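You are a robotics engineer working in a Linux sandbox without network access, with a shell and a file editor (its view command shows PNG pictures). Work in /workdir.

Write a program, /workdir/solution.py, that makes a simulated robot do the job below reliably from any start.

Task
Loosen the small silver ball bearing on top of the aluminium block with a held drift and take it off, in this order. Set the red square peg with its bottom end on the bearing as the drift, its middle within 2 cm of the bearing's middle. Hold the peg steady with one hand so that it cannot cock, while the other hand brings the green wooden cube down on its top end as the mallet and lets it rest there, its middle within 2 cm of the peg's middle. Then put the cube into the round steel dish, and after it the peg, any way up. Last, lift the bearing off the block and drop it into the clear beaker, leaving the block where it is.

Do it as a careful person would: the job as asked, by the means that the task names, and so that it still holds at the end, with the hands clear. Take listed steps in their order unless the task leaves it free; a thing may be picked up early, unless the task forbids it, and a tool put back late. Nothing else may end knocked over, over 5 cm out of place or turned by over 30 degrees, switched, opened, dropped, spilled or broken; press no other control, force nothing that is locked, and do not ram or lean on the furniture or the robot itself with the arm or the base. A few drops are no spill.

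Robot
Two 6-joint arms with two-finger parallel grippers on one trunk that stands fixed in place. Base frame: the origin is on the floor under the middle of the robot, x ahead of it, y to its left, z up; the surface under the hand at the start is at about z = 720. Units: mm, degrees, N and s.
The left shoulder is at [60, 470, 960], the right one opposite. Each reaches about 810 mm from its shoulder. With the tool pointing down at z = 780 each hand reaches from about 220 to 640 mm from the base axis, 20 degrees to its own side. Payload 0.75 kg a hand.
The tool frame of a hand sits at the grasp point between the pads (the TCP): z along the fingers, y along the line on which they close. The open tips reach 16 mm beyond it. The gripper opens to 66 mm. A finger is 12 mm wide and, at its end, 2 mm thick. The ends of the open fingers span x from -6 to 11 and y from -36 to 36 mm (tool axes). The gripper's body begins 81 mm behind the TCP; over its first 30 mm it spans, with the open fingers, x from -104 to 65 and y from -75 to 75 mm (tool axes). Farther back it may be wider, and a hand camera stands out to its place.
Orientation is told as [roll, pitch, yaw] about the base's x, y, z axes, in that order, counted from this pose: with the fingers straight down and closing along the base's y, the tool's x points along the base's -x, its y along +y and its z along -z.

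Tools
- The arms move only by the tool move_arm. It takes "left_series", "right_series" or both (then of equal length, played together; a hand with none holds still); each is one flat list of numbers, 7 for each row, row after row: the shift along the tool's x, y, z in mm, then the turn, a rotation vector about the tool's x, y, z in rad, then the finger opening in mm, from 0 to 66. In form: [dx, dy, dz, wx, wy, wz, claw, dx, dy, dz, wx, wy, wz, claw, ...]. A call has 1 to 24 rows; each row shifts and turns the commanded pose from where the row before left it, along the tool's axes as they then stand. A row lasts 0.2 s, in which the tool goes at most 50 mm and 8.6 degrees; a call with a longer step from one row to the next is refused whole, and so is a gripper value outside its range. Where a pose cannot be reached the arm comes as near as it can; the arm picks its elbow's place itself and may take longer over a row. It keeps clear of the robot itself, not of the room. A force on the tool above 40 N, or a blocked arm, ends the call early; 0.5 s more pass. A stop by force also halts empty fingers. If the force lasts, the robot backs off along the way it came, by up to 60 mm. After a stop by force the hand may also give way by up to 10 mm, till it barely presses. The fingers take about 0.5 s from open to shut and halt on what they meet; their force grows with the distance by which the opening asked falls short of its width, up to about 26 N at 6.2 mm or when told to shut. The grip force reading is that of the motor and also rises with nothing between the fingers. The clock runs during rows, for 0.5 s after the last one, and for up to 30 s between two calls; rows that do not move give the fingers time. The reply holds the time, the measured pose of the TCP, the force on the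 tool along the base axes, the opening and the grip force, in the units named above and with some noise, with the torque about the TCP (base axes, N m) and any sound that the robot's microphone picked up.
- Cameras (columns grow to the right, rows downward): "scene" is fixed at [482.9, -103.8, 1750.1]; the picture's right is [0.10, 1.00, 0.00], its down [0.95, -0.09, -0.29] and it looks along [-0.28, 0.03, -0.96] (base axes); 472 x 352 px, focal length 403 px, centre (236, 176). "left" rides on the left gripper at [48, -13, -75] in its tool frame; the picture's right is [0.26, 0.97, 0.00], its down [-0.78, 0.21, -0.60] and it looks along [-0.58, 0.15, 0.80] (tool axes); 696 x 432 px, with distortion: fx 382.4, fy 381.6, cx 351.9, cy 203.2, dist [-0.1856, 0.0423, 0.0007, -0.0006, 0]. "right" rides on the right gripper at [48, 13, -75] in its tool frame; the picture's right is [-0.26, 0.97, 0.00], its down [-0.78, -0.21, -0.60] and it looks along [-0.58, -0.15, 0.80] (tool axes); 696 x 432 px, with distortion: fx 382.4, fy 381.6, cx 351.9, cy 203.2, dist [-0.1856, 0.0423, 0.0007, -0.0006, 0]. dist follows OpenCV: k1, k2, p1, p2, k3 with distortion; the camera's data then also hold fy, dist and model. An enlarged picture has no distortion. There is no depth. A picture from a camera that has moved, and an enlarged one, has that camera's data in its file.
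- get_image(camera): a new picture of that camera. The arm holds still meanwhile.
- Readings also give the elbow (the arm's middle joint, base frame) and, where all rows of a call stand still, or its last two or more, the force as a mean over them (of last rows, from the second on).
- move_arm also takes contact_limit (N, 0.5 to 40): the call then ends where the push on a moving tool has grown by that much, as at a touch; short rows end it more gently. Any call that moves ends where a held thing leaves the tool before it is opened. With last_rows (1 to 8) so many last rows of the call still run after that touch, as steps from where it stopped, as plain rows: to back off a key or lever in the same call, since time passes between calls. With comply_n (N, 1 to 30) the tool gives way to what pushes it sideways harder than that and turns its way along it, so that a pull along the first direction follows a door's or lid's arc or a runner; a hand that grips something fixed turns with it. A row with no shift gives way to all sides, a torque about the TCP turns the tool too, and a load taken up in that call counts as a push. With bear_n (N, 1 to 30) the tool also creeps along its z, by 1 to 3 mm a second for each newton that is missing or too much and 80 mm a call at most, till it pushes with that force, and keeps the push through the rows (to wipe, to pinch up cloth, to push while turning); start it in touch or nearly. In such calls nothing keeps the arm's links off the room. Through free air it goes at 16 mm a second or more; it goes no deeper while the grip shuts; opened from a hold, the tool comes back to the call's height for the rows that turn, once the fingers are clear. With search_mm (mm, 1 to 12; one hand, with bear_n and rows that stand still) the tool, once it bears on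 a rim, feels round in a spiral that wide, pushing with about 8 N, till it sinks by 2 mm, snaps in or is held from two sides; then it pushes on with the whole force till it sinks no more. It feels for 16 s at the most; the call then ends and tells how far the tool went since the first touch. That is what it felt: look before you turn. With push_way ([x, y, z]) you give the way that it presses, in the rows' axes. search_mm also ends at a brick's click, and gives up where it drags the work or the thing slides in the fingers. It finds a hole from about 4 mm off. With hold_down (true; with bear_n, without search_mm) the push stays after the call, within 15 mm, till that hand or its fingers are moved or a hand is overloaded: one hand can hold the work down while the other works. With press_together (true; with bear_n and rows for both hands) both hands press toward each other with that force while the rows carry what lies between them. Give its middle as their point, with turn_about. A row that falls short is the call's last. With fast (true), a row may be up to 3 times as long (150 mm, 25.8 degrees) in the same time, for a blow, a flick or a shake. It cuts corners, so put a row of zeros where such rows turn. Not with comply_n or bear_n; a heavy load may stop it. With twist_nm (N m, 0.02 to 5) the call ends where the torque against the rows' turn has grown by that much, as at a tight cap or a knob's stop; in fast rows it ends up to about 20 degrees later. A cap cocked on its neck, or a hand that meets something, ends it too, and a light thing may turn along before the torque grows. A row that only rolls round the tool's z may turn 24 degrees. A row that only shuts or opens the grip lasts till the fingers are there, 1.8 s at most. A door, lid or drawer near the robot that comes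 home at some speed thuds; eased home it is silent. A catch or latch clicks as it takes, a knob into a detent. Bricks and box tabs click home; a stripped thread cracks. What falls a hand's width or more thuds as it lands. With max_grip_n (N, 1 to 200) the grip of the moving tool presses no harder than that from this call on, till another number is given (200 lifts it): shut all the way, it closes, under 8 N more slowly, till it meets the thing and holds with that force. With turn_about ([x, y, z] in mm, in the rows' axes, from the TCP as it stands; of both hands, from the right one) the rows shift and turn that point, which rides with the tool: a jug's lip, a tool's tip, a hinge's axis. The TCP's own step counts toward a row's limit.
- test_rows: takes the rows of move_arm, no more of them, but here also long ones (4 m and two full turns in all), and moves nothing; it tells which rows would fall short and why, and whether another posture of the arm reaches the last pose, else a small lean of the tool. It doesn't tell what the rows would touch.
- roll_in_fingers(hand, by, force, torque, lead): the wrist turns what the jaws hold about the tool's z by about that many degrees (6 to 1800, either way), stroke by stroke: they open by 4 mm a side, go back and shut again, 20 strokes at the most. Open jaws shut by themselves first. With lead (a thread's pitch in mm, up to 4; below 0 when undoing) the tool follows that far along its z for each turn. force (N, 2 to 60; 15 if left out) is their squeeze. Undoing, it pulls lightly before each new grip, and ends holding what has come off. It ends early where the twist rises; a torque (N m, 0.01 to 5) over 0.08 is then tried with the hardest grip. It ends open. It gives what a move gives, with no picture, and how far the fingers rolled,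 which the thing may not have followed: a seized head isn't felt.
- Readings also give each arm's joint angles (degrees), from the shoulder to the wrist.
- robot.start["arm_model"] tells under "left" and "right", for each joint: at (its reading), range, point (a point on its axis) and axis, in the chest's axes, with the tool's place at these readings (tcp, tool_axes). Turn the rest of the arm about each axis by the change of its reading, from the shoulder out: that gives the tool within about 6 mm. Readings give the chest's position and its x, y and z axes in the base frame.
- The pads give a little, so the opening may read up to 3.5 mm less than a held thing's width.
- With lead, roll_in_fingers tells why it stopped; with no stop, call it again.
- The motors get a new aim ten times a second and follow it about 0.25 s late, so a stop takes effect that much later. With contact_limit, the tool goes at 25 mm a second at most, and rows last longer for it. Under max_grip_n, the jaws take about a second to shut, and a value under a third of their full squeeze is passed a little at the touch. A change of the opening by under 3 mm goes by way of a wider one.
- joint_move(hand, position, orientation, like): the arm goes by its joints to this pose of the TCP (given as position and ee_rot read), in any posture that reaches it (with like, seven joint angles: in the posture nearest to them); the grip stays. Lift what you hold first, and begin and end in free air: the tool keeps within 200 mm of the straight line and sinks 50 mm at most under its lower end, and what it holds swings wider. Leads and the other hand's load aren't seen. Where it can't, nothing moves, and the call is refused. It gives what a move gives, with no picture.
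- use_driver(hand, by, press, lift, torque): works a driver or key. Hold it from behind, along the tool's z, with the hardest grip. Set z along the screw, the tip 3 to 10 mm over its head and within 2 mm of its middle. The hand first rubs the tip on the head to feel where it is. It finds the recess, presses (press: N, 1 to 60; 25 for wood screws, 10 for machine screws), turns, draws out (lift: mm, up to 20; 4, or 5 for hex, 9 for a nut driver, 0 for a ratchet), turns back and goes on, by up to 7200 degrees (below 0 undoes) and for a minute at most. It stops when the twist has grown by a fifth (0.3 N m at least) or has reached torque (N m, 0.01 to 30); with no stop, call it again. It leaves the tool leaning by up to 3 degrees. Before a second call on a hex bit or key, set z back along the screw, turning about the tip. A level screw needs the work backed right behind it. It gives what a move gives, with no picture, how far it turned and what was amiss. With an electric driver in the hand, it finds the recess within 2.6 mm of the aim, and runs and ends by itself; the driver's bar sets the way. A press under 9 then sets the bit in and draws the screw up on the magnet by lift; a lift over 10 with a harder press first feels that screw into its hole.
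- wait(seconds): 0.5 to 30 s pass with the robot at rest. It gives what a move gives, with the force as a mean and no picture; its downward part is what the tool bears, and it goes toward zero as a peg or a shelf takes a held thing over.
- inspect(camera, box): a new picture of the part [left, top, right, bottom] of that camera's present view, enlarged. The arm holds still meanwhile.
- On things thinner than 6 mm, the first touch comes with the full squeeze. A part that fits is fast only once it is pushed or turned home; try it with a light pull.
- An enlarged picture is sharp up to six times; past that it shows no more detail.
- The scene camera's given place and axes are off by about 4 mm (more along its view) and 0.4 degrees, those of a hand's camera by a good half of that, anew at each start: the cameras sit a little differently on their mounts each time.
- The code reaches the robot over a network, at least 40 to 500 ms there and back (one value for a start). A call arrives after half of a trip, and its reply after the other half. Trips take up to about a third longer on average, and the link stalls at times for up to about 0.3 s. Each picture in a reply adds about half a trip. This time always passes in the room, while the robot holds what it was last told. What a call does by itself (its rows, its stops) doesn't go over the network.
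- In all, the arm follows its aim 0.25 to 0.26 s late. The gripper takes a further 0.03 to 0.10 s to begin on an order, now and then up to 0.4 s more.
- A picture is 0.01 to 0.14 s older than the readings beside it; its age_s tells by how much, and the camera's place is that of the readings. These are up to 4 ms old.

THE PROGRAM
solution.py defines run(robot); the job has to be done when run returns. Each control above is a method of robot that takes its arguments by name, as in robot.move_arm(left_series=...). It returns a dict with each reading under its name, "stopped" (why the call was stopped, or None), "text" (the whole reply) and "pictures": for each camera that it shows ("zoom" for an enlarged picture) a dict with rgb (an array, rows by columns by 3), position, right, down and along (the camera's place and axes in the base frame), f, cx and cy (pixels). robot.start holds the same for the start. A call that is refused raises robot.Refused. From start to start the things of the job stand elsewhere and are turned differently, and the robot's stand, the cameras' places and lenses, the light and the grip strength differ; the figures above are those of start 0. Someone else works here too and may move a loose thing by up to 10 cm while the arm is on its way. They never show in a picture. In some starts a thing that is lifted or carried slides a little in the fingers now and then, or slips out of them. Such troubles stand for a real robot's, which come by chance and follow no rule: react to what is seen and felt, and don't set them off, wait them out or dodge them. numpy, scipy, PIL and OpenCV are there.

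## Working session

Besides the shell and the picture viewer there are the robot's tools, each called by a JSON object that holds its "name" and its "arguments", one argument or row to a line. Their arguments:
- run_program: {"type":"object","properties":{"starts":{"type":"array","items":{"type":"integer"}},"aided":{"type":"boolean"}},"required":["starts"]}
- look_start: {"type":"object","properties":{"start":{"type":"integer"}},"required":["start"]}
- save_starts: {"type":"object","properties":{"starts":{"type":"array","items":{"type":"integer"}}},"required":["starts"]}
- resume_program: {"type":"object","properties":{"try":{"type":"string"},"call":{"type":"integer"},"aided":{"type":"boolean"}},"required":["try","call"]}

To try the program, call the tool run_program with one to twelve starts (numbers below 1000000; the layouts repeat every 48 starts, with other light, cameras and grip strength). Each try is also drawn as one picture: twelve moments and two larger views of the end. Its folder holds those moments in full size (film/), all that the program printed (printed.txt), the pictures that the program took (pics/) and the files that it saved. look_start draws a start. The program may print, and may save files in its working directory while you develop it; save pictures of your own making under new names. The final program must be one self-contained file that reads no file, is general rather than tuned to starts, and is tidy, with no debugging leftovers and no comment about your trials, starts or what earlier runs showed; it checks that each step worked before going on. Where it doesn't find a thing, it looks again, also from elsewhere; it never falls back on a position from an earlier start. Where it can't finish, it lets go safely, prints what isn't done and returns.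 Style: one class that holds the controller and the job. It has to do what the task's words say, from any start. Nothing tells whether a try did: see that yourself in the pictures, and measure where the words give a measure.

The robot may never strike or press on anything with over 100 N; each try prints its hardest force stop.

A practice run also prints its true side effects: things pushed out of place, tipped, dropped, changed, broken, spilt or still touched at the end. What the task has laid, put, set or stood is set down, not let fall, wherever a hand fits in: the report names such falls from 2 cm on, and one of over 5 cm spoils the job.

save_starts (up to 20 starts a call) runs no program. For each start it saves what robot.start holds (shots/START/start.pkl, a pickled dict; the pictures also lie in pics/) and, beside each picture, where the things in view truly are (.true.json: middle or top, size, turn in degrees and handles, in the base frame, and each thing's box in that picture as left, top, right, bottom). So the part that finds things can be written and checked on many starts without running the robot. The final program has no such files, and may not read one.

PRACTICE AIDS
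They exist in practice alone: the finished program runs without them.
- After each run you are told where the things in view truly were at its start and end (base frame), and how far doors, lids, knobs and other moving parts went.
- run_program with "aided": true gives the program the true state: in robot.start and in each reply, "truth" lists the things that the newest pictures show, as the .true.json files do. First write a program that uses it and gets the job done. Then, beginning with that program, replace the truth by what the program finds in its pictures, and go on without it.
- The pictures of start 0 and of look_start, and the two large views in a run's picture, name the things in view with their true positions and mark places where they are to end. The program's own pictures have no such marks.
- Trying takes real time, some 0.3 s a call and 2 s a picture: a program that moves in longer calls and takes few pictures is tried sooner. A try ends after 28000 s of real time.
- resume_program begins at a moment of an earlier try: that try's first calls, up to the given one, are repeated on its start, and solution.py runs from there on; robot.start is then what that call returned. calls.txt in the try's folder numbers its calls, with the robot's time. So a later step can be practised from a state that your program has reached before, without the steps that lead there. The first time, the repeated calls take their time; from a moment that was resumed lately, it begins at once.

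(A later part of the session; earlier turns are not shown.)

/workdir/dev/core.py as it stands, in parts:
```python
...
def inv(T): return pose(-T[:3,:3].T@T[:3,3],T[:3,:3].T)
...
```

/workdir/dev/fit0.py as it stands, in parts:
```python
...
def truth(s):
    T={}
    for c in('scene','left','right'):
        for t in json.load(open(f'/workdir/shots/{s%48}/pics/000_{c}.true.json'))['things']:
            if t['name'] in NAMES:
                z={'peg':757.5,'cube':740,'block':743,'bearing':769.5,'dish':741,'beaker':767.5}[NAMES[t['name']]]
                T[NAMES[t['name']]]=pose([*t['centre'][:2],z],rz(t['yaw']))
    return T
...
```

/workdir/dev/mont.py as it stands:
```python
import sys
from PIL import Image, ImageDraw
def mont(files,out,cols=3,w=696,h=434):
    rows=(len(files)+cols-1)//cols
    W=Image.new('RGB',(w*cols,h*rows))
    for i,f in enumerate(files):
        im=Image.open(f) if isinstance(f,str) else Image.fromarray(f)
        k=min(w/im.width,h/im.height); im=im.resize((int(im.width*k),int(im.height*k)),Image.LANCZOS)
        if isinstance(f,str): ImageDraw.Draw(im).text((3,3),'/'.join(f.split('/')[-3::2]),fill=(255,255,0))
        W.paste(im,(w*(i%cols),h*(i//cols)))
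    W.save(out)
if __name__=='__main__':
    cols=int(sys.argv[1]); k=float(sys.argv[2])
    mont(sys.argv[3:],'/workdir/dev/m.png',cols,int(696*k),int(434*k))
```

View /workdir/dev/m0.png

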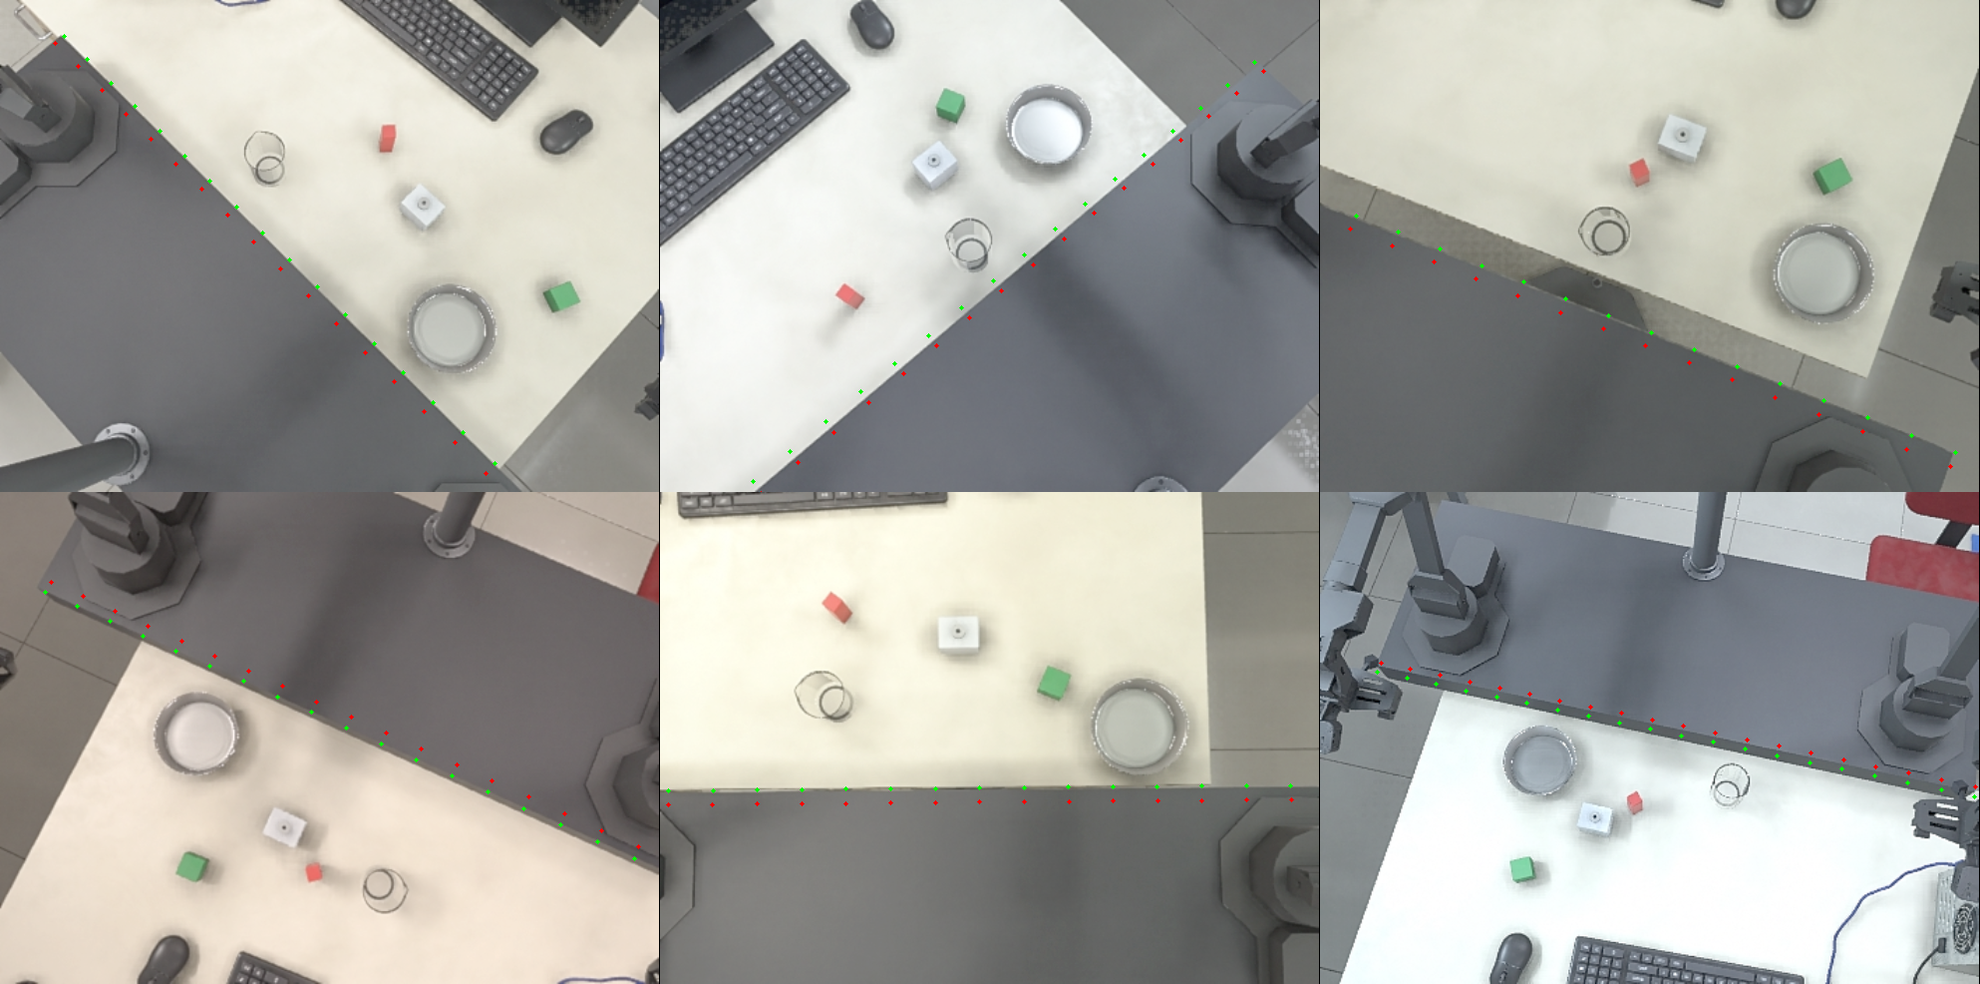

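View /workdir/dev/m.png

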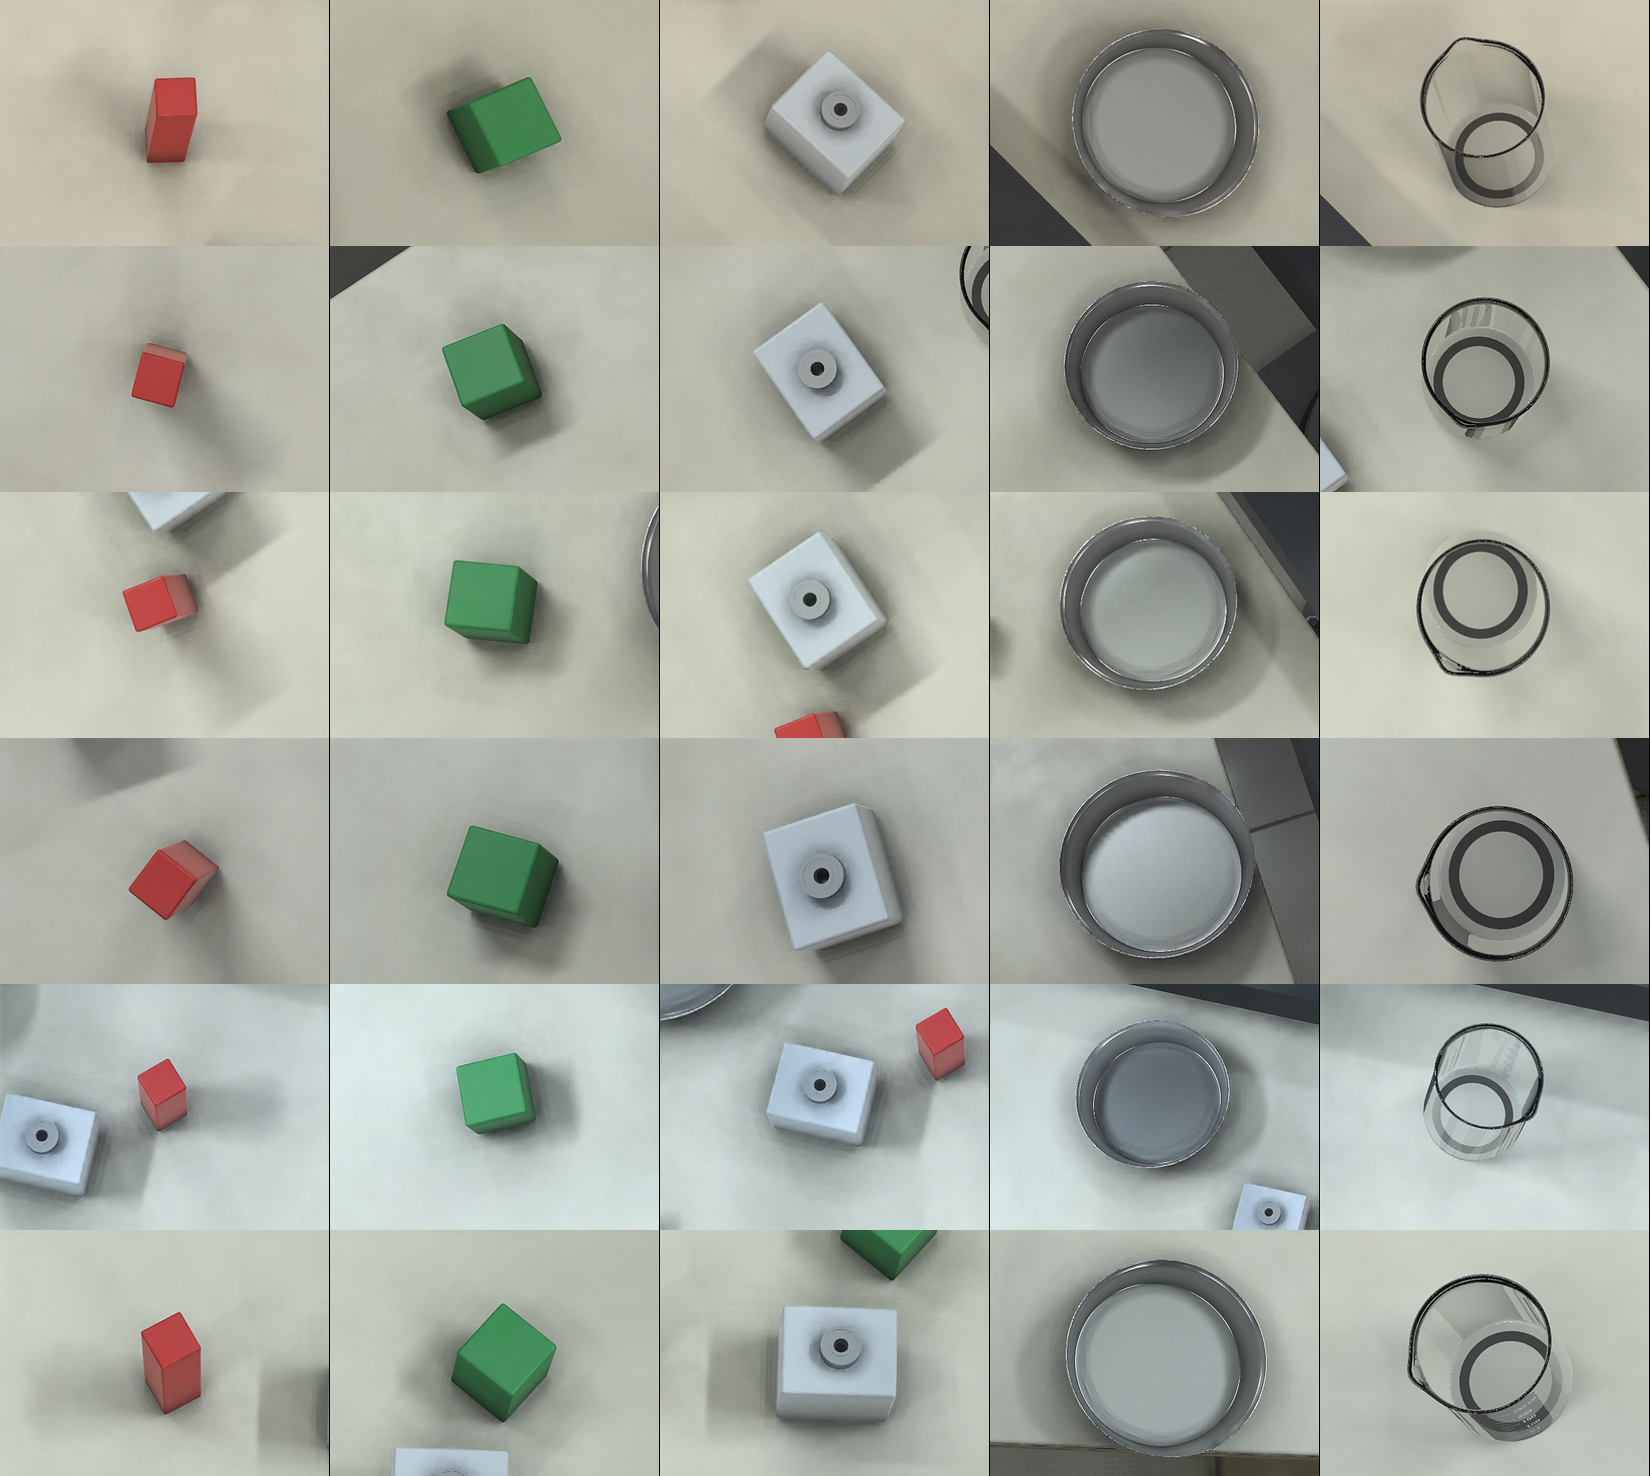

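```bash
cd /workdir; python3 - <<'E'
import sys,glob,pickle; sys.path.insert(0,'dev')
from core import *
L=pickle.load(open('runs/010_start96/log.pkl','rb'))
for k in(2,3,8):
    for c,p in L[k]['reply']['pictures'].items(): print(c,{a:b for a,b in p.items() if a!='rgb'})
print(L[1]['reply']['text'][:900]); print(L[1]['reply'].keys())
L=pickle.load(open('runs/005_start0/log.pkl','rb'))
for e in L:
    for c,p in e['reply'].get('pictures',{}).items():
        if c=='zoom': print(e['tag'],p['rgb'].shape,{a:b for a,b in p.items() if a!='rgb'})
import scipy; print(np.__version__,scipy.__version__,cv2.__version__)
P=np.array([pickle.load(open(f'shots/{s}/start.pkl','rb'))['scene']['position'] for s in range(60)]); print(P.min(0),P.max(0))
Q=np.array([pickle.load(open(f'shots/{s}/start.pkl','rb'))[h+'_joint angles'] for s in range(60) for h in('left','right')]); print(Q.min(0),Q.max(0))
Q=np.array([pickle.load(open(f'shots/{s}/start.pkl','rb'))[h+'_position'] for s in range(60) for h in('left',)]); print(Q.min(0),Q.max(0), Q[Q[:,1]>450])
Q=np.array([pickle.load(open(f'shots/{s}/start.pkl','rb'))[h+'_position'] for s in range(60) for h in('right',)]); print(Q.min(0),Q.max(0))
E
```

```text
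scene {'position': array([  60.3,   77.5, 1732. ]), 'right': array([-0.6461, -0.7633,  0.    ]), 'down': array([-0.7421,  0.6281, -0.2341]), 'along': array([ 0.1787, -0.1513, -0.9722]), 'f': 431.4, 'cx': 236.0, 'cy': 176.0, 'age_s': 0.03}
zoom {'position': array([  60.3,   77.5, 1732. ]), 'right': array([-0.6461, -0.7633,  0.    ]), 'down': array([-0.7421,  0.6281, -0.2341]), 'along': array([ 0.1787, -0.1513, -0.9722]), 'f': 2610.4, 'cx': 847.2, 'cy': -20.7, 'age_s': 0.043}
left {'position': array([ 285.9,  456.8, 1118.9]), 'right': array([-0.256 ,  0.9666,  0.0061]), 'down': array([0.7906, 0.2057, 0.5766]), 'along': array([ 0.5561,  0.1525, -0.817 ]), 'f': 382.4, 'cx': 351.9, 'cy': 203.2, 'fy': 381.6, 'dist': array([-0.1856,  0.0423,  0.0007, -0.0006,  0.    ]), 'model': 'radial', 'age_s': 0.044}
time_s: 3.7
left_position: [332.5, 469.4, 1044.1]
left_ee_rot: [0.0, 1.5, -0.1]
left_ft_force: [13.7, -0.3, 6.6]
left_torque: [0.1, 0.3, 0.03]
left_gripper_width: 66.2
left_grasp_force: 0.2
left_joint angles: [0.2, -15.3, 0.0, 109.4, 0.0, 87.4, 0.0]
left_elbow: [38.0, 470.7, 1264.7]
right_position: [332.9, -469.6, 1043.4]
right_ee_rot: [-0.1, 1.2, 0.1]
right_ft_force: [12.8, -0.2, 2.5]
right_torque: [0.06, -0.35, -0.04]
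right_gripper_width: 66.0
right_grasp_force: 0.1
right_joint angles: [0.2, -15.4, 0.0, 109.6, -0.1, 87.0, 0.0]
right_elbow: [38.0, -469.7, 1263.0]
chest position: [0.0, -0.1, 960.1]
chest axes: [[1.0, 0.0001, 0.0], [-0.0001, 1.0, 0.0], [0.0, 0.0, 1.0]]
dict_keys(['stopped', 'text', 'time_s', 'left_position', 'left_ee_rot', 'left_ft_force', 'left_torque', 'left_gripper_width', 'left_grasp_force', 'left_joint angles', 'left_elbow', 'right_position', 'right_ee_rot', 'right_ft_force', 'right_torque', 'right_gripper_width', 'right_grasp_force', 'right_joint angles', 'right_elbow', 'chest position', 'chest axes', 'truth', 'pictures'])
zoom (352, 472, 3) {'position': array([ 482.9, -103.8, 1750.1]), 'right': array([0.0966, 0.9953, 0.    ]), 'down': array([ 0.9539, -0.0926, -0.2854]), 'along': array([-0.2841,  0.0276, -0.9584]), 'f': 1266.8, 'cx': -6.3, 'cy': -168.6, 'age_s': 0.059}
zoom (352, 472, 3) {'position': array([ 482.9, -103.8, 1750.1]), 'right': array([0.0966, 0.9953, 0.    ]), 'down': array([ 0.9539, -0.0926, -0.2854]), 'along': array([-0.2841,  0.0276, -0.9584]), 'f': 2714.5, 'cx': -27.0, 'cy': -592.7, 'age_s': 0.1}
zoom (352, 472, 3) {'position': array([ 482.9, -103.8, 1750.1]), 'right': array([0.0966, 0.9953, 0.    ]), 'down': array([ 0.9539, -0.0926, -0.2854]), 'along': array([-0.2841,  0.0276, -0.9584]), 'f': 1266.8, 'cx': -6.3, 'cy': -168.6, 'age_s': 0.062}
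zoom (352, 472, 3) {'position': array([ 482.9, -103.8, 1750.1]), 'right': array([0.0966, 0.9953, 0.    ]), 'down': array([ 0.9539, -0.0926, -0.2854]), 'along': array([-0.2841,  0.0276, -0.9584]), 'f': 2714.5, 'cx': -27.0, 'cy': -592.7, 'age_s': 0.076}
zoom (352, 472, 3) {'position': array([ 482.9, -103.8, 1750.1]), 'right': array([0.0966, 0.9953, 0.    ]), 'down': array([ 0.9539, -0.0926, -0.2854]), 'along': array([-0.2841,  0.0276, -0.9584]), 'f': 1266.8, 'cx': -6.3, 'cy': -168.6, 'age_s': 0.052}
zoom (352, 472, 3) {'position': array([ 482.9, -103.8, 1750.1]), 'right': array([0.0966, 0.9953, 0.    ]), 'down': array([ 0.9539, -0.0926, -0.2854]), 'along': array([-0.2841,  0.0276, -0.9584]), 'f': 2714.5, 'cx': -27.0, 'cy': -592.7, 'age_s': 0.056}
zoom (352, 472, 3) {'position': array([ 482.9, -103.8, 1750.1]), 'right': array([0.0966, 0.9953, 0.    ]), 'down': array([ 0.9539, -0.0926, -0.2854]), 'along': array([-0.2841,  0.0276, -0.9584]), 'f': 1266.8, 'cx': -6.3, 'cy': -168.6, 'age_s': 0.055}
zoom (352, 472, 3) {'position': array([ 482.9, -103.8, 1750.1]), 'right': array([0.0966, 0.9953, 0.    ]), 'down': array([ 0.9539, -0.0926, -0.2854]), 'along': array([-0.2841,  0.0276, -0.9584]), 'f': 2714.5, 'cx': -27.0, 'cy': -592.7, 'age_s': 0.068}
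2.3.5 1.16.1 4.12.0Traceback (most recent call last):
  File "<stdin>", line 12, in <module>
KeyError: 'scene'
```

```bash
cd /workdir; python3 - <<'E'
import pickle,numpy as np
D=[pickle.load(open(f'shots/{s}/start.pkl','rb')) for s in range(60)]
P=np.array([d['pictures']['scene']['position'] for d in D]); print(P.min(0),P.max(0))
Q=np.array([d[h+'_joint angles'] for d in D for h in('left','right')]); print(Q.min(0),Q.max(0))
Q=np.array([d['left_position'] for d in D]); print(Q.min(0),Q.max(0), Q[Q[:,1]>450])
Q=np.array([d['right_position'] for d in D]); print(Q.min(0),Q.max(0))
E
cat > job.py <<'E'
"""Loosen a bearing with a held peg and a cube, then clear all three away.

Lengths are in mm, angles in degrees, and poses are 4 x 4 matrices. The things
are found by fitting their outlines to the pictures. One Kalman filter takes in
every fit and keeps the poses of the things together with the errors of the
joint readings and of the cameras' mounts. Grasps, goals and routes are chosen
from many candidates, by reach and by clearance.
"""
import itertools
from types import SimpleNamespace

import cv2
import numpy as np
from scipy.spatial.transform import Rotation

# The things, in the order in which they are best recognised.
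SIZE = {
    'cube': np.array([40., 40., 40.]),
    'peg': np.array([24., 24., 75.]),
    'dish': np.array([146., 146., 42.]),
    'block': np.array([62., 50., 46.]),
    'bearing': np.array([22., 22., 7.]),
    'beaker': np.array([71., 71., 95.]),
}
BOXES = ('cube', 'peg', 'block')
WALL = {'dish': (62., 73.), 'beaker': (32., 37.)}   # inner and outer radius
FLOOR = {'dish': 2., 'beaker': 3.}                  # thickness of the bottom
TABLE = 720.
UP = np.array([0., 0., 1.])

# Boxes that the arms keep out of, by their low and high corners.
PLINTH = np.array([[-400., -700., 0.], [180., 700., 830.]])
MONITOR = np.array([[760., -900., 0.], [1200., 900., 1300.]])
TOWER = np.array([[200., 630., 0.], [900., 1000., 1070.]])
DESK_CLUTTER = np.array([[580., -900., 0.], [1200., 900., 760.]])

# The arms and grippers.
HANDS = ('left', 'right')
OTHER = {'left': 'right', 'right': 'left'}
SIDE = {'left': -1, 'right': 1}
UPPER_ARM, UPPER_ARM_BEND, FOREARM, WRIST = 305.94, 11.31, 300., 199.8
JOINT_RANGE = np.array([[-175, -104, 2, -175, -105, -175],
                        [175, 70, 178, 175, 126, 175]])
TOOL_DOWN = np.diag([-1., 1., -1.])
WIDE_OPEN = 66.
PINCH = np.array([3., 0., 13.])     # where the pads bear, in the tool frame
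TIP_X, TIP_Z = (-1.7, 7.9), 17.06   # the edge of a fingertip
APPROACH_OPENING = {'cube': 66., 'peg': 58., 'bearing': 38.}
RELEASE_OPENING = {'cube': 60., 'peg': 46., 'bearing': 29.}

# Kinds of edge in a picture.
RED, GREEN, DARK, PLAIN, CREASE, LINE = range(6)
GOOD_FIT = 0.5


# ------------------------------------------------------------------ geometry

def unit(v):
    return v / np.maximum(np.linalg.norm(v, axis=-1, keepdims=True), 1e-9)


def turn(axis, degrees):
    """Rotation matrices about x, y or z (axis 0, 1 or 2)."""
    a = np.radians(degrees)
    i, j = (axis + 1) % 3, (axis + 2) % 3
    R = np.zeros(np.shape(a) + (3, 3))
    R[..., axis, axis] = 1
    R[..., i, i] = R[..., j, j] = np.cos(a)
    R[..., j, i], R[..., i, j] = np.sin(a), -np.sin(a)
    return R


def pose(p, R=np.eye(3)):
    T = np.zeros(np.broadcast_shapes(np.shape(p)[:-1], R.shape[:-2]) + (4, 4))
    T[..., :3, :3], T[..., :3, 3], T[..., 3, 3] = R, p, 1
    return T


def inverse(T):
    return np.linalg.inv(T)


def apply(T, points):
    return points @ np.swapaxes(T[..., :3, :3], -1, -2) + T[..., None, :3, 3]


def shifted(T, shift):
    return pose(T[..., :3, 3] + shift, T[..., :3, :3])


def nudge(T, v):
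    """T shifted by v[:3] and turned about its own origin by v[3:]."""
    R = Rotation.from_rotvec(v[3:], degrees=True).as_matrix()
    return pose(T[:3, 3] + v[:3], R @ T[:3, :3])


def difference(A, B):
    """The nudge that takes pose B to pose A."""
    R = Rotation.from_matrix(A[..., :3, :3] @ np.swapaxes(B[..., :3, :3], -1, -2))
    return np.concatenate([A[..., :3, 3] - B[..., :3, 3], R.as_rotvec(degrees=True)], -1)


def apart(A, B):
    """The distance and the angle between poses."""
    d = difference(A, B)
    return np.linalg.norm(d[..., :3], axis=-1), np.linalg.norm(d[..., 3:], axis=-1)


def box_distance(points, low, high):
    d = np.maximum(low - points, points - high)
    return np.linalg.norm(np.maximum(d, 0), axis=-1) + np.minimum(d.max(-1), 0)


def shortfall(value, least, good):
    """A cost: 0 from good upwards, 1 at least, infinite below or for NaN."""
    return np.where(value >= least, np.maximum((good - value) / (good - least), 0) ** 2, np.inf)


def half_height(name, R):
    return np.abs(R[..., 2, :]) @ SIZE[name] / 2


def levelled(name, R):
    """The orientation nearest to R in which the thing lies flat."""
    if name == 'peg' and abs(R[2, 2]) < 0.7:
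        return turn(2, np.degrees(np.arctan2(R[1, 2], R[0, 2]))) @ turn(1, 90)
    x = R[:, np.abs(R[2, :2]).argmin()]
    return turn(2, np.degrees(np.arctan2(x[1], x[0])))


def resting_orientations(name, step):
    """The different ways in which a thing can rest, about step degrees apart."""
    upright = turn(2, np.arange(0, {'cube': 90, 'peg': 90, 'block': 180}.get(name, 1), step))
    if name != 'peg':
        return upright
    return np.concatenate([upright, turn(2, np.arange(0, 180, step)) @ turn(1, 90)])


# ------------------------------------------------------------------ the arms

def shoulder(hand):
    return np.array([60., -470. * SIDE[hand], 960.])


def arm_chain(hand, q):
    """The tool's pose, the elbow and the wrist for joint angles q."""
    s = SIDE[hand]
    waist = turn(2, s * q[..., 0])
    elbow = shoulder(hand) + UPPER_ARM * (waist @ turn(1, q[..., 1] + UPPER_ARM_BEND))[..., 2]
    forearm = waist @ turn(1, q[..., 1] + q[..., 2])
    wrist = elbow + FOREARM * forearm[..., 2]
    R = forearm @ turn(2, s * q[..., 3]) @ turn(1, q[..., 4]) @ turn(2, s * q[..., 5])
    return pose(wrist + WRIST * R[..., 2], R), elbow, wrist


def arm_joints(hand, T):
    """Joint angles for tool poses, elbow up and wrist bent down; NaN out of reach."""
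    s = SIDE[hand]
    x, y, z = np.moveaxis(T[..., :3, 3] - WRIST * T[..., :3, 2] - shoulder(hand), -1, 0)
    cos = (x * x + y * y + z * z - UPPER_ARM ** 2 - FOREARM ** 2) / (2 * UPPER_ARM * FOREARM)
    bend = np.arccos(np.where(np.abs(cos) <= 1, cos, np.nan))
    lean = (np.arctan2(np.hypot(x, y), z)
            - np.arctan2(FOREARM * np.sin(bend), UPPER_ARM + FOREARM * cos))
    waist, lean, bend = np.degrees([np.arctan2(y, x), lean, bend])
    M = np.swapaxes(turn(2, waist) @ turn(1, lean + bend), -1, -2) @ T[..., :3, :3]
    twist, flex, roll = np.degrees([np.arctan2(M[..., 1, 2], M[..., 0, 2]),
                                    np.arccos(np.clip(M[..., 2, 2], -1, 1)),
                                    np.arctan2(M[..., 2, 1], -M[..., 2, 0])])
    return np.stack([s * waist, lean - UPPER_ARM_BEND, bend + UPPER_ARM_BEND,
                     s * twist, flex, s * roll], -1)


def strain(q):
    """The cost of a posture near a joint's end, a stretched elbow or a straight wrist."""
    room = np.minimum(q - JOINT_RANGE[0], JOINT_RANGE[1] - q).min(-1)
    return (shortfall(room, 6, 22) + 2 * shortfall(q[..., 2], 40, 62)
            + 2 * shortfall(q[..., 4], 16, 36) + shortfall(-np.abs(q[..., 3]), -135, -60))


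def joint_lag(hand, q):
    """How far each joint sags under the arm's weight, and its band of friction."""
    tool, elbow, wrist = arm_chain(hand, q)
    outward = turn(2, SIDE[hand] * q[0])[:, 0] / 1000
    upper, fore, tip = np.diff([shoulder(hand), elbow, wrist, tool[:3, 3]], axis=0) @ outward
    sag = np.array([0, 3.85 * upper + 2.6 * fore + 0.4 * tip, 1.15 * fore + 0.4 * tip,
                    0, 0.5 * tip, 0])
    return sag, np.array([0.15, 0.25 + 0.62 * abs(sag[1]), 0.45, 0.2, 0.22, 0.19])


def finger_spheres(opening):
    """Spheres (x, y, z, radius) that fill the two fingers, in the tool frame."""
    spheres = []
    for back in (2, 6, 11, 17, 24, 33, 43, 55, 68):
        thick = 3 + 0.3 * back
        y = opening / 2 + 0.095 * back + thick / 2
        low, high = TIP_X[0] - 0.35 * back, TIP_X[1] + 0.21 * back
        for x, s in itertools.product(np.linspace(low + thick / 2, high - thick / 2, 3), (-1, 1)):
            spheres.append([x, s * y, TIP_Z - back, 0.6 * thick])
    return np.array(spheres)


def body_spheres(hand):
    """Spheres that fill the gripper's rail, camera, bracket and wrist."""
    rail = [[x, y, -84, 17] for x in (-8, 15) for y in (-62, -37, -12, 12, 37, 62)]
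    camera = [[55, 13 * SIDE[hand], -80, 15], [35, 6 * SIDE[hand], -83, 9]]
    bracket = [[-50, 0, -120, 16], [-75, 0, -117, 28], [-97, 0, -110, 27]]
    wrist = [[-8, 0, -115, 34], [0, 0, -160, 40], [0, 0, -200, 34]]
    return np.array(rail + camera + bracket + wrist, float)


def load_spheres(name, grip):
    """Spheres that line a thing whose pose in the tool frame is grip."""
    spans = [np.linspace(-1, 1, int(size // 16) + 2) * (size / 2 - 3) for size in SIZE[name]]
    centres = apply(grip, np.array(list(itertools.product(*spans))))
    return np.column_stack([centres, np.full(len(centres), 4.)])


# ---------------------------------------------------------- edges in pictures

def ring_outline(radius, z, count, kind):
    out = turn(2, np.arange(count) * 360 / count)
    return out[..., 0] * radius + z * UP, out[..., 1], out[..., 0], np.full(count, kind)


def straight_outline(start, along, steps, normal, kind):
    n = len(steps)
    return (start + np.outer(steps, along), np.tile(along, (n, 1)),
            np.tile(normal, (n, 1)), np.full(n, kind))


def box_outline(name, eye):
    """The silhouette and the creases of a box with slightly rounded edges."""
    rounding, axes, parts = 1.4, np.eye(3), []
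    half = SIZE[name] / 2 - rounding
    for a, s, t in itertools.product(range(3), (-1, 1), (-1, 1)):
        first, second = s * axes[a - 1], t * axes[a - 2]
        middle = half * (first + second)
        sight = unit((eye - middle) * (1 - axes[a]))
        facing = sight @ first, sight @ second
        if min(facing) > 0.2:
            normal, kind = unit(first + second), CREASE
        elif min(facing) <= 0 < max(facing):
            normal = (facing[1] * first - facing[0] * second) * np.sign(facing[1] - facing[0])
            kind = {'peg': RED, 'cube': GREEN, 'block': PLAIN}[name]
        else:
            continue
        steps = np.linspace(-1, 1, max(6, int(half[a] / 2.5))) * (half[a] - 1.5)
        parts.append(straight_outline(middle + rounding * normal, axes[a], steps, normal, kind))
    return parts


def finger_outline(opening):
    """The edges of the fingers that their own hand's camera sees."""
    parts = []
    for s in (-1, 1):
        far = np.array([TIP_X[0], s * opening / 2, TIP_Z])
        near = np.array([TIP_X[1], s * (opening / 2 + 3), TIP_Z])
        parts += [
            straight_outline(far, [-0.352, s * 0.095, -1], np.linspace(3, 45, 15), [-1, -s, 0], DARK),
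            straight_outline(far, [1, 0, 0], np.linspace(1.5, 8, 8), UP, DARK),
            straight_outline(near, [0.211, s * 0.399, -1], np.linspace(3, 33, 12), [1, s, 0], DARK)]
    return parts


def outline(name, eye, opening):
    """Points on the edges seen from eye, with their directions, outward normals and kinds."""
    if name in BOXES:
        parts = box_outline(name, eye)
    elif name == 'bearing':
        parts = [ring_outline(4, 3.5, 20, DARK), ring_outline(10.8, 3.5, 24, PLAIN)]
    elif name == 'dish':
        parts = [ring_outline(72.8, 20, 48, PLAIN), ring_outline(62, -16, 32, PLAIN)]
    elif name == 'beaker':
        parts = [ring_outline(34.5, 46.5, 48, LINE), ring_outline(27, -44.5, 16, LINE)]
    else:
        parts = finger_outline(opening)
    return [np.concatenate(column) for column in zip(*parts)]


def project(view, points):
    """The pixels of points given in the camera's frame."""
    xy = points[..., :2] / np.maximum(points[..., 2:], 1)
    r2 = np.minimum(np.sum(xy ** 2, -1, keepdims=True), 4)
    k1, k2, p1, p2, _ = view.dist
    tangential = np.array([p2, p1])
    xy = xy * (1 + k1 * r2 + k2 * r2 ** 2 + 2 * (xy @ tangential)[..., None]) + r2 * tangential
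    return xy * view.focal + view.centre


def in_picture(view, points):
    pixels = project(view, points)
    return (points[..., 2] > 20) & np.all((pixels > 4) & (pixels < view.size - 5), -1)


def slopes(view, blur):
    """Gradients of brightness, blue, red and green, and the curvature of brightness."""
    blur = round(blur * 4) / 4
    if blur not in view.cache:
        rgb = view.rgb.astype(np.float32)
        grey = rgb.mean(2)
        white = np.median(rgb[grey >= np.percentile(grey, 75)], axis=0)
        r, g, b = cv2.split(cv2.GaussianBlur(rgb / np.maximum(white, 110), (0, 0), blur))
        channels = np.dstack([(r + g + b) / 3, 2 * (b - r), r - (g + b) / 2, 1.5 * g - 0.75 * (r + b)])
        gy, gx = np.gradient(2.5 * blur * channels, axis=(0, 1))
        xy, xx = np.gradient(blur * gx[..., 0])
        view.cache[blur] = gx, gy, np.dstack([xx, xy, np.gradient(blur * gy[..., 0], axis=0)])
    return view.cache[blur]


def edge_strength(gx, gy, curvature, nx, ny, kind):
    """How strongly the picture shows an edge of that kind with the outward normal (nx, ny)."""
    if kind == LINE:
        xx, xy, yy = np.moveaxis(curvature, -1, 0)
        across = nx * nx * xx + 2 * nx * ny * xy + ny * ny * yy
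        along = xx + yy - across
    else:
        channels = {RED: [2], GREEN: [3], DARK: [0]}.get(kind, [0, 1])
        outward = [nx * gx[..., c] + ny * gy[..., c] for c in channels]
        sideways = [ny * gx[..., c] - nx * gy[..., c] for c in channels]
        if kind in (PLAIN, CREASE):
            across, along = np.hypot(*outward), np.hypot(*sideways)
        else:
            across, along = outward[0] * (1 if kind == DARK else -1), sideways[0]
    return np.maximum(across - 0.7 * np.abs(along), 0)


def sweep(view, edges, reach, count):
    """The best scores and shifts, within reach pixels, of an outline laid over the picture."""
    blur = round(float(np.clip(0.8 * edges.scale, 0.75, 3)) * 2) / 2
    total = np.zeros((2 * reach + 1, 2 * reach + 1), np.float32)
    sectors = np.round(np.arctan2(*edges.normals.T[::-1]) * 8 / np.pi).astype(int) % 16
    counted = edges.kinds != CREASE
    for (x, y), sector, kind in zip(np.round(edges.pixels[counted]).astype(int),
                                    sectors[counted], edges.kinds[counted]):
        key = blur, kind, sector % 8 if kind in (PLAIN, LINE) else sector
        if key not in view.cache:
            nx, ny = turn(2, sector * 22.5)[:2, 0].tolist()
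            strength = edge_strength(*slopes(view, blur), nx, ny, kind)
            view.cache[key] = strength / (strength + 0.12)
        top, left = max(y - reach, 0), max(x - reach, 0)
        patch = view.cache[key][top:y + reach + 1, left:x + reach + 1]
        top, left = top - y + reach, left - x + reach
        total[top:top + patch.shape[0], left:left + patch.shape[1]] += patch
    peaks = np.argwhere(total == cv2.dilate(total, np.ones((7, 7), np.uint8)))
    peaks = peaks[np.argsort(-total[tuple(peaks.T)])[:count]]
    return [(total[tuple(p)] / (counted.sum() + 4), p[::-1] - reach) for p in peaks]


def nearest_edges(view, edges, reach):
    """For each outline point, the offset along its normal to an edge, and that edge's clarity."""
    steps = np.arange(-reach, reach + 0.1, 0.5)
    grid = (edges.pixels[:, None] + steps[:, None] * edges.normals[:, None]).astype(np.float32)
    strength = np.zeros(grid.shape[:2])
    for kind in np.unique(edges.kinds):
        rows = edges.kinds == kind
        blur = np.clip(edges.scale, 0.75, 3) if kind == LINE else 1
        samples = [cv2.remap(image, grid[rows], None, cv2.INTER_LINEAR) for image in slopes(view, blur)]
        strength[rows] = edge_strength(*samples, *edges.normals[rows].T[..., None], kind)
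    peak = np.zeros(strength.shape)
    a, b, c = strength[:, :-2], strength[:, 1:-1], strength[:, 2:]
    peak[:, 1:-1] = b * ((b >= a) & (b >= c))
    k = np.clip((peak * np.exp(-0.5 * (steps / reach) ** 2)).argmax(1), 1, len(steps) - 2)
    a, b, c = (strength[np.arange(len(k)), k + i] for i in (-1, 0, 1))
    offsets = steps[k] + np.clip(0.25 * (a - c) / np.minimum(a - 2 * b + c, -1e-6), -0.5, 0.5)
    best = peak[np.arange(len(k)), k]
    return offsets, best ** 2 / (best ** 2 + 0.04 ** 2)


def pixel_motion(view, T, points):
    """How the pixels of a thing's points move as its pose T is nudged: (n, 2, 6)."""
    pixels = project(view, apply(T, points))
    return np.stack([project(view, apply(nudge(T, 0.01 * e), points)) - pixels
                     for e in np.eye(6)], -1) / 0.01


def fit_noise(name, T):
    """The covariance of what an outline fit gets wrong, for a thing at T from the camera."""
    side, depth, angle = {'fingers': (0.1, 0.002, 0.1), 'dish': (1.2, 0.02, 3), 'beaker': (1., 0.025, 3),
                          'bearing': (0.3, 0.03, 4)}.get(name, (0.3, 0.01, 1.))
    ray = T[:3, 3]
    noise = np.diag([side + 0.0007 * np.linalg.norm(ray)] * 3 + [angle] * 3) ** 2
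    noise[:3, :3] += depth ** 2 * np.outer(ray, ray)
    return noise


class Job:
    """The controller of both arms, and the job that it does with them."""

    def __init__(self, robot):
        self.robot = robot
        self.q, self.width = {}, {}
        self.read(robot.start)
        self.command = {}
        self.opening = dict.fromkeys(HANDS, WIDE_OPEN)
        self.friction = {hand: np.zeros(6) for hand in HANDS}
        self.trim = {hand: np.zeros((2, 6)) for hand in HANDS}
        self.load = dict.fromkeys(HANDS)    # what each hand carries
        self.holder = None                  # the hand that steadies the peg
        self.struck = False
        self.random = np.random.default_rng(0)

        # The filter keeps six numbers for each key: joint offsets, or a nudge of base[key].
        spreads = {'scene': [5, 5, 6, 0.45, 0.45, 0.45]}
        self.base = {'scene': self.camera_pose(robot.start['pictures']['scene'])}
        for hand in HANDS:
            spreads[hand, 'joints'] = [1.2, 1.5, 1.5, 2.5, 2.5, 2.5]
            spreads[hand, 'flex'] = [1, 1, 1, 0.3, 0.3, 0.3]
            spreads[hand, 'mount'] = [2, 2, 3.5, 0.35, 0.35, 0.35]
            self.base[hand, 'flex'] = np.eye(4)
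            self.base[hand, 'mount'] = (inverse(self.tool_reading(robot.start, hand))
                                        @ self.camera_pose(robot.start['pictures'][hand]))
        spreads.update({name: [0] * 6 for name in SIZE})
        self.slot = {key: slice(6 * i, 6 * i + 6) for i, key in enumerate(spreads)}
        self.mean = np.zeros(6 * len(spreads))
        self.cov = np.diag(np.concatenate(list(spreads.values())) ** 2)

    # -------------------------------------------------------------- readings

    def read(self, reply):
        for hand in HANDS:
            self.q[hand] = np.delete(np.array(reply[hand + '_joint angles'], float), 2)
            self.width[hand] = float(reply[hand + '_gripper_width'])

    @staticmethod
    def tool_reading(reply, hand):
        R = Rotation.from_euler('xyz', reply[hand + '_ee_rot'], degrees=True).as_matrix()
        return pose(np.array(reply[hand + '_position']), R @ TOOL_DOWN)

    @staticmethod
    def camera_pose(picture):
        axes = np.column_stack([picture['right'], picture['down'], picture['along']])
        return pose(np.array(picture['position']), Rotation.from_matrix(axes).as_matrix())

    # ---------------------------------------------------------------- belief

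    def estimate(self, key):
        return nudge(self.base[key], self.mean[self.slot[key]])

    def tool(self, hand, q=None):
        """The true pose of the tool at the joint readings q, by default the present ones."""
        q = (self.q[hand] if q is None else q) + self.mean[self.slot[hand, 'joints']]
        return arm_chain(hand, q)[0] @ self.estimate((hand, 'flex'))

    def solve(self, hand, T):
        """The joint readings at which the tool truly stands at T."""
        q = arm_joints(hand, T @ inverse(self.estimate((hand, 'flex'))))
        return q - self.mean[self.slot[hand, 'joints']]

    def eye(self, camera):
        if camera == 'scene':
            return self.estimate('scene')
        return self.tool(camera) @ self.estimate((camera, 'mount'))

    def carrier(self, name):
        return next((hand for hand in HANDS if self.load[hand] == name), None)

    def where(self, name):
        hand = self.carrier(name)
        return self.tool(hand) @ self.estimate(name) if hand else self.estimate(name)

    def standing(self):
        """The things that have been found and are not being carried."""
        return [name for name in SIZE if name in self.base and not self.carrier(name)]

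    def sensitivity(self, function):
        """How the pose that function returns depends on the filter's numbers."""
        moved = []
        for i in range(len(self.mean)):
            self.mean[i] += 0.01
            moved.append(function())
            self.mean[i] -= 0.01
        return difference(np.array(moved), function()).T / 0.01

    def restart(self, name, T, spread, link=None):
        """Take T as a thing's pose; link carries over how it hangs together with the rest."""
        slot = self.slot[name]
        carry = np.eye(len(self.mean))
        carry[slot] = 0 if link is None else link
        self.cov = carry @ self.cov @ carry.T
        self.base[name], self.mean[slot] = T, 0
        self.loosen(name, spread)

    def loosen(self, key, spread):
        self.cov[self.slot[key], self.slot[key]] += np.diag(np.square(spread))

    def forget_flex(self, hand, distance, angle):
        """The arm's bending is known only near the posture where it was seen."""
        slot = self.slot[hand, 'flex']
        kept = np.exp(-distance / 300 - angle / 60)
        self.mean[slot] *= kept
        self.cov[slot] *= kept
        self.cov[:, slot] *= kept
        self.loosen((hand, 'flex'), np.sqrt(1 - kept ** 2) * np.array([1, 1, 1, 0.3, 0.3, 0.3]))

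    def attach(self, hand, name):
        """The thing now rides with the tool, centred and squared by the fingers."""
        def relative():
            return inverse(self.tool(hand)) @ self.where(name)
        grip, link = relative(), self.sensitivity(relative)
        grip[1, 3] = 0
        if name in BOXES:
            across = grip[:3, np.abs(grip[1, :3]).argmax()]
            tilt = np.cross(across * np.sign(across[1]), [0, 1, 0])
            grip = nudge(grip, np.concatenate([np.zeros(3), np.degrees(tilt)]))
        self.restart(name, grip, [1, 0.5, 1, 1.5, 1.5, 1], link * [[1], [0], [1], [0], [1], [0]])
        self.load[hand] = name

    def detach(self, hand, target):
        """The thing now rests on or in the target, below where the hand had it."""
        name = self.load[hand]
        T, link = self.where(name), self.sensitivity(lambda: self.where(name))
        self.load[hand] = None
        R = levelled(name, T[:3, :3])
        T = pose(np.append(T[:2, 3], self.surface(target) + half_height(name, R)), R)
        self.restart(name, T, [1.5, 1.5, 0.5, 0.3, 0.3, 2], link * [[1], [1], [0], [0], [0], [1]])

    def surface(self, support):
        """The height at which things rest on or in the support."""
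        if support not in SIZE or support in FLOOR:
            return TABLE + FLOOR.get(support, 0)
        T = self.where(support)
        return T[2, 3] + half_height(support, T[:3, :3])

    def over(self, point, support):
        """Whether the point lies within the support's footprint."""
        T = self.where(support)
        if support in WALL:
            return np.linalg.norm(point[:2] - T[:2, 3]) < WALL[support][0]
        local = T[:3, :3].T @ np.append(point[:2] - T[:2, 3], 0)
        return bool(np.all(np.abs(local) < SIZE[support] / 2))

    def rests_on(self, name, support):
        """Whether the thing is believed to rest on or in the support."""
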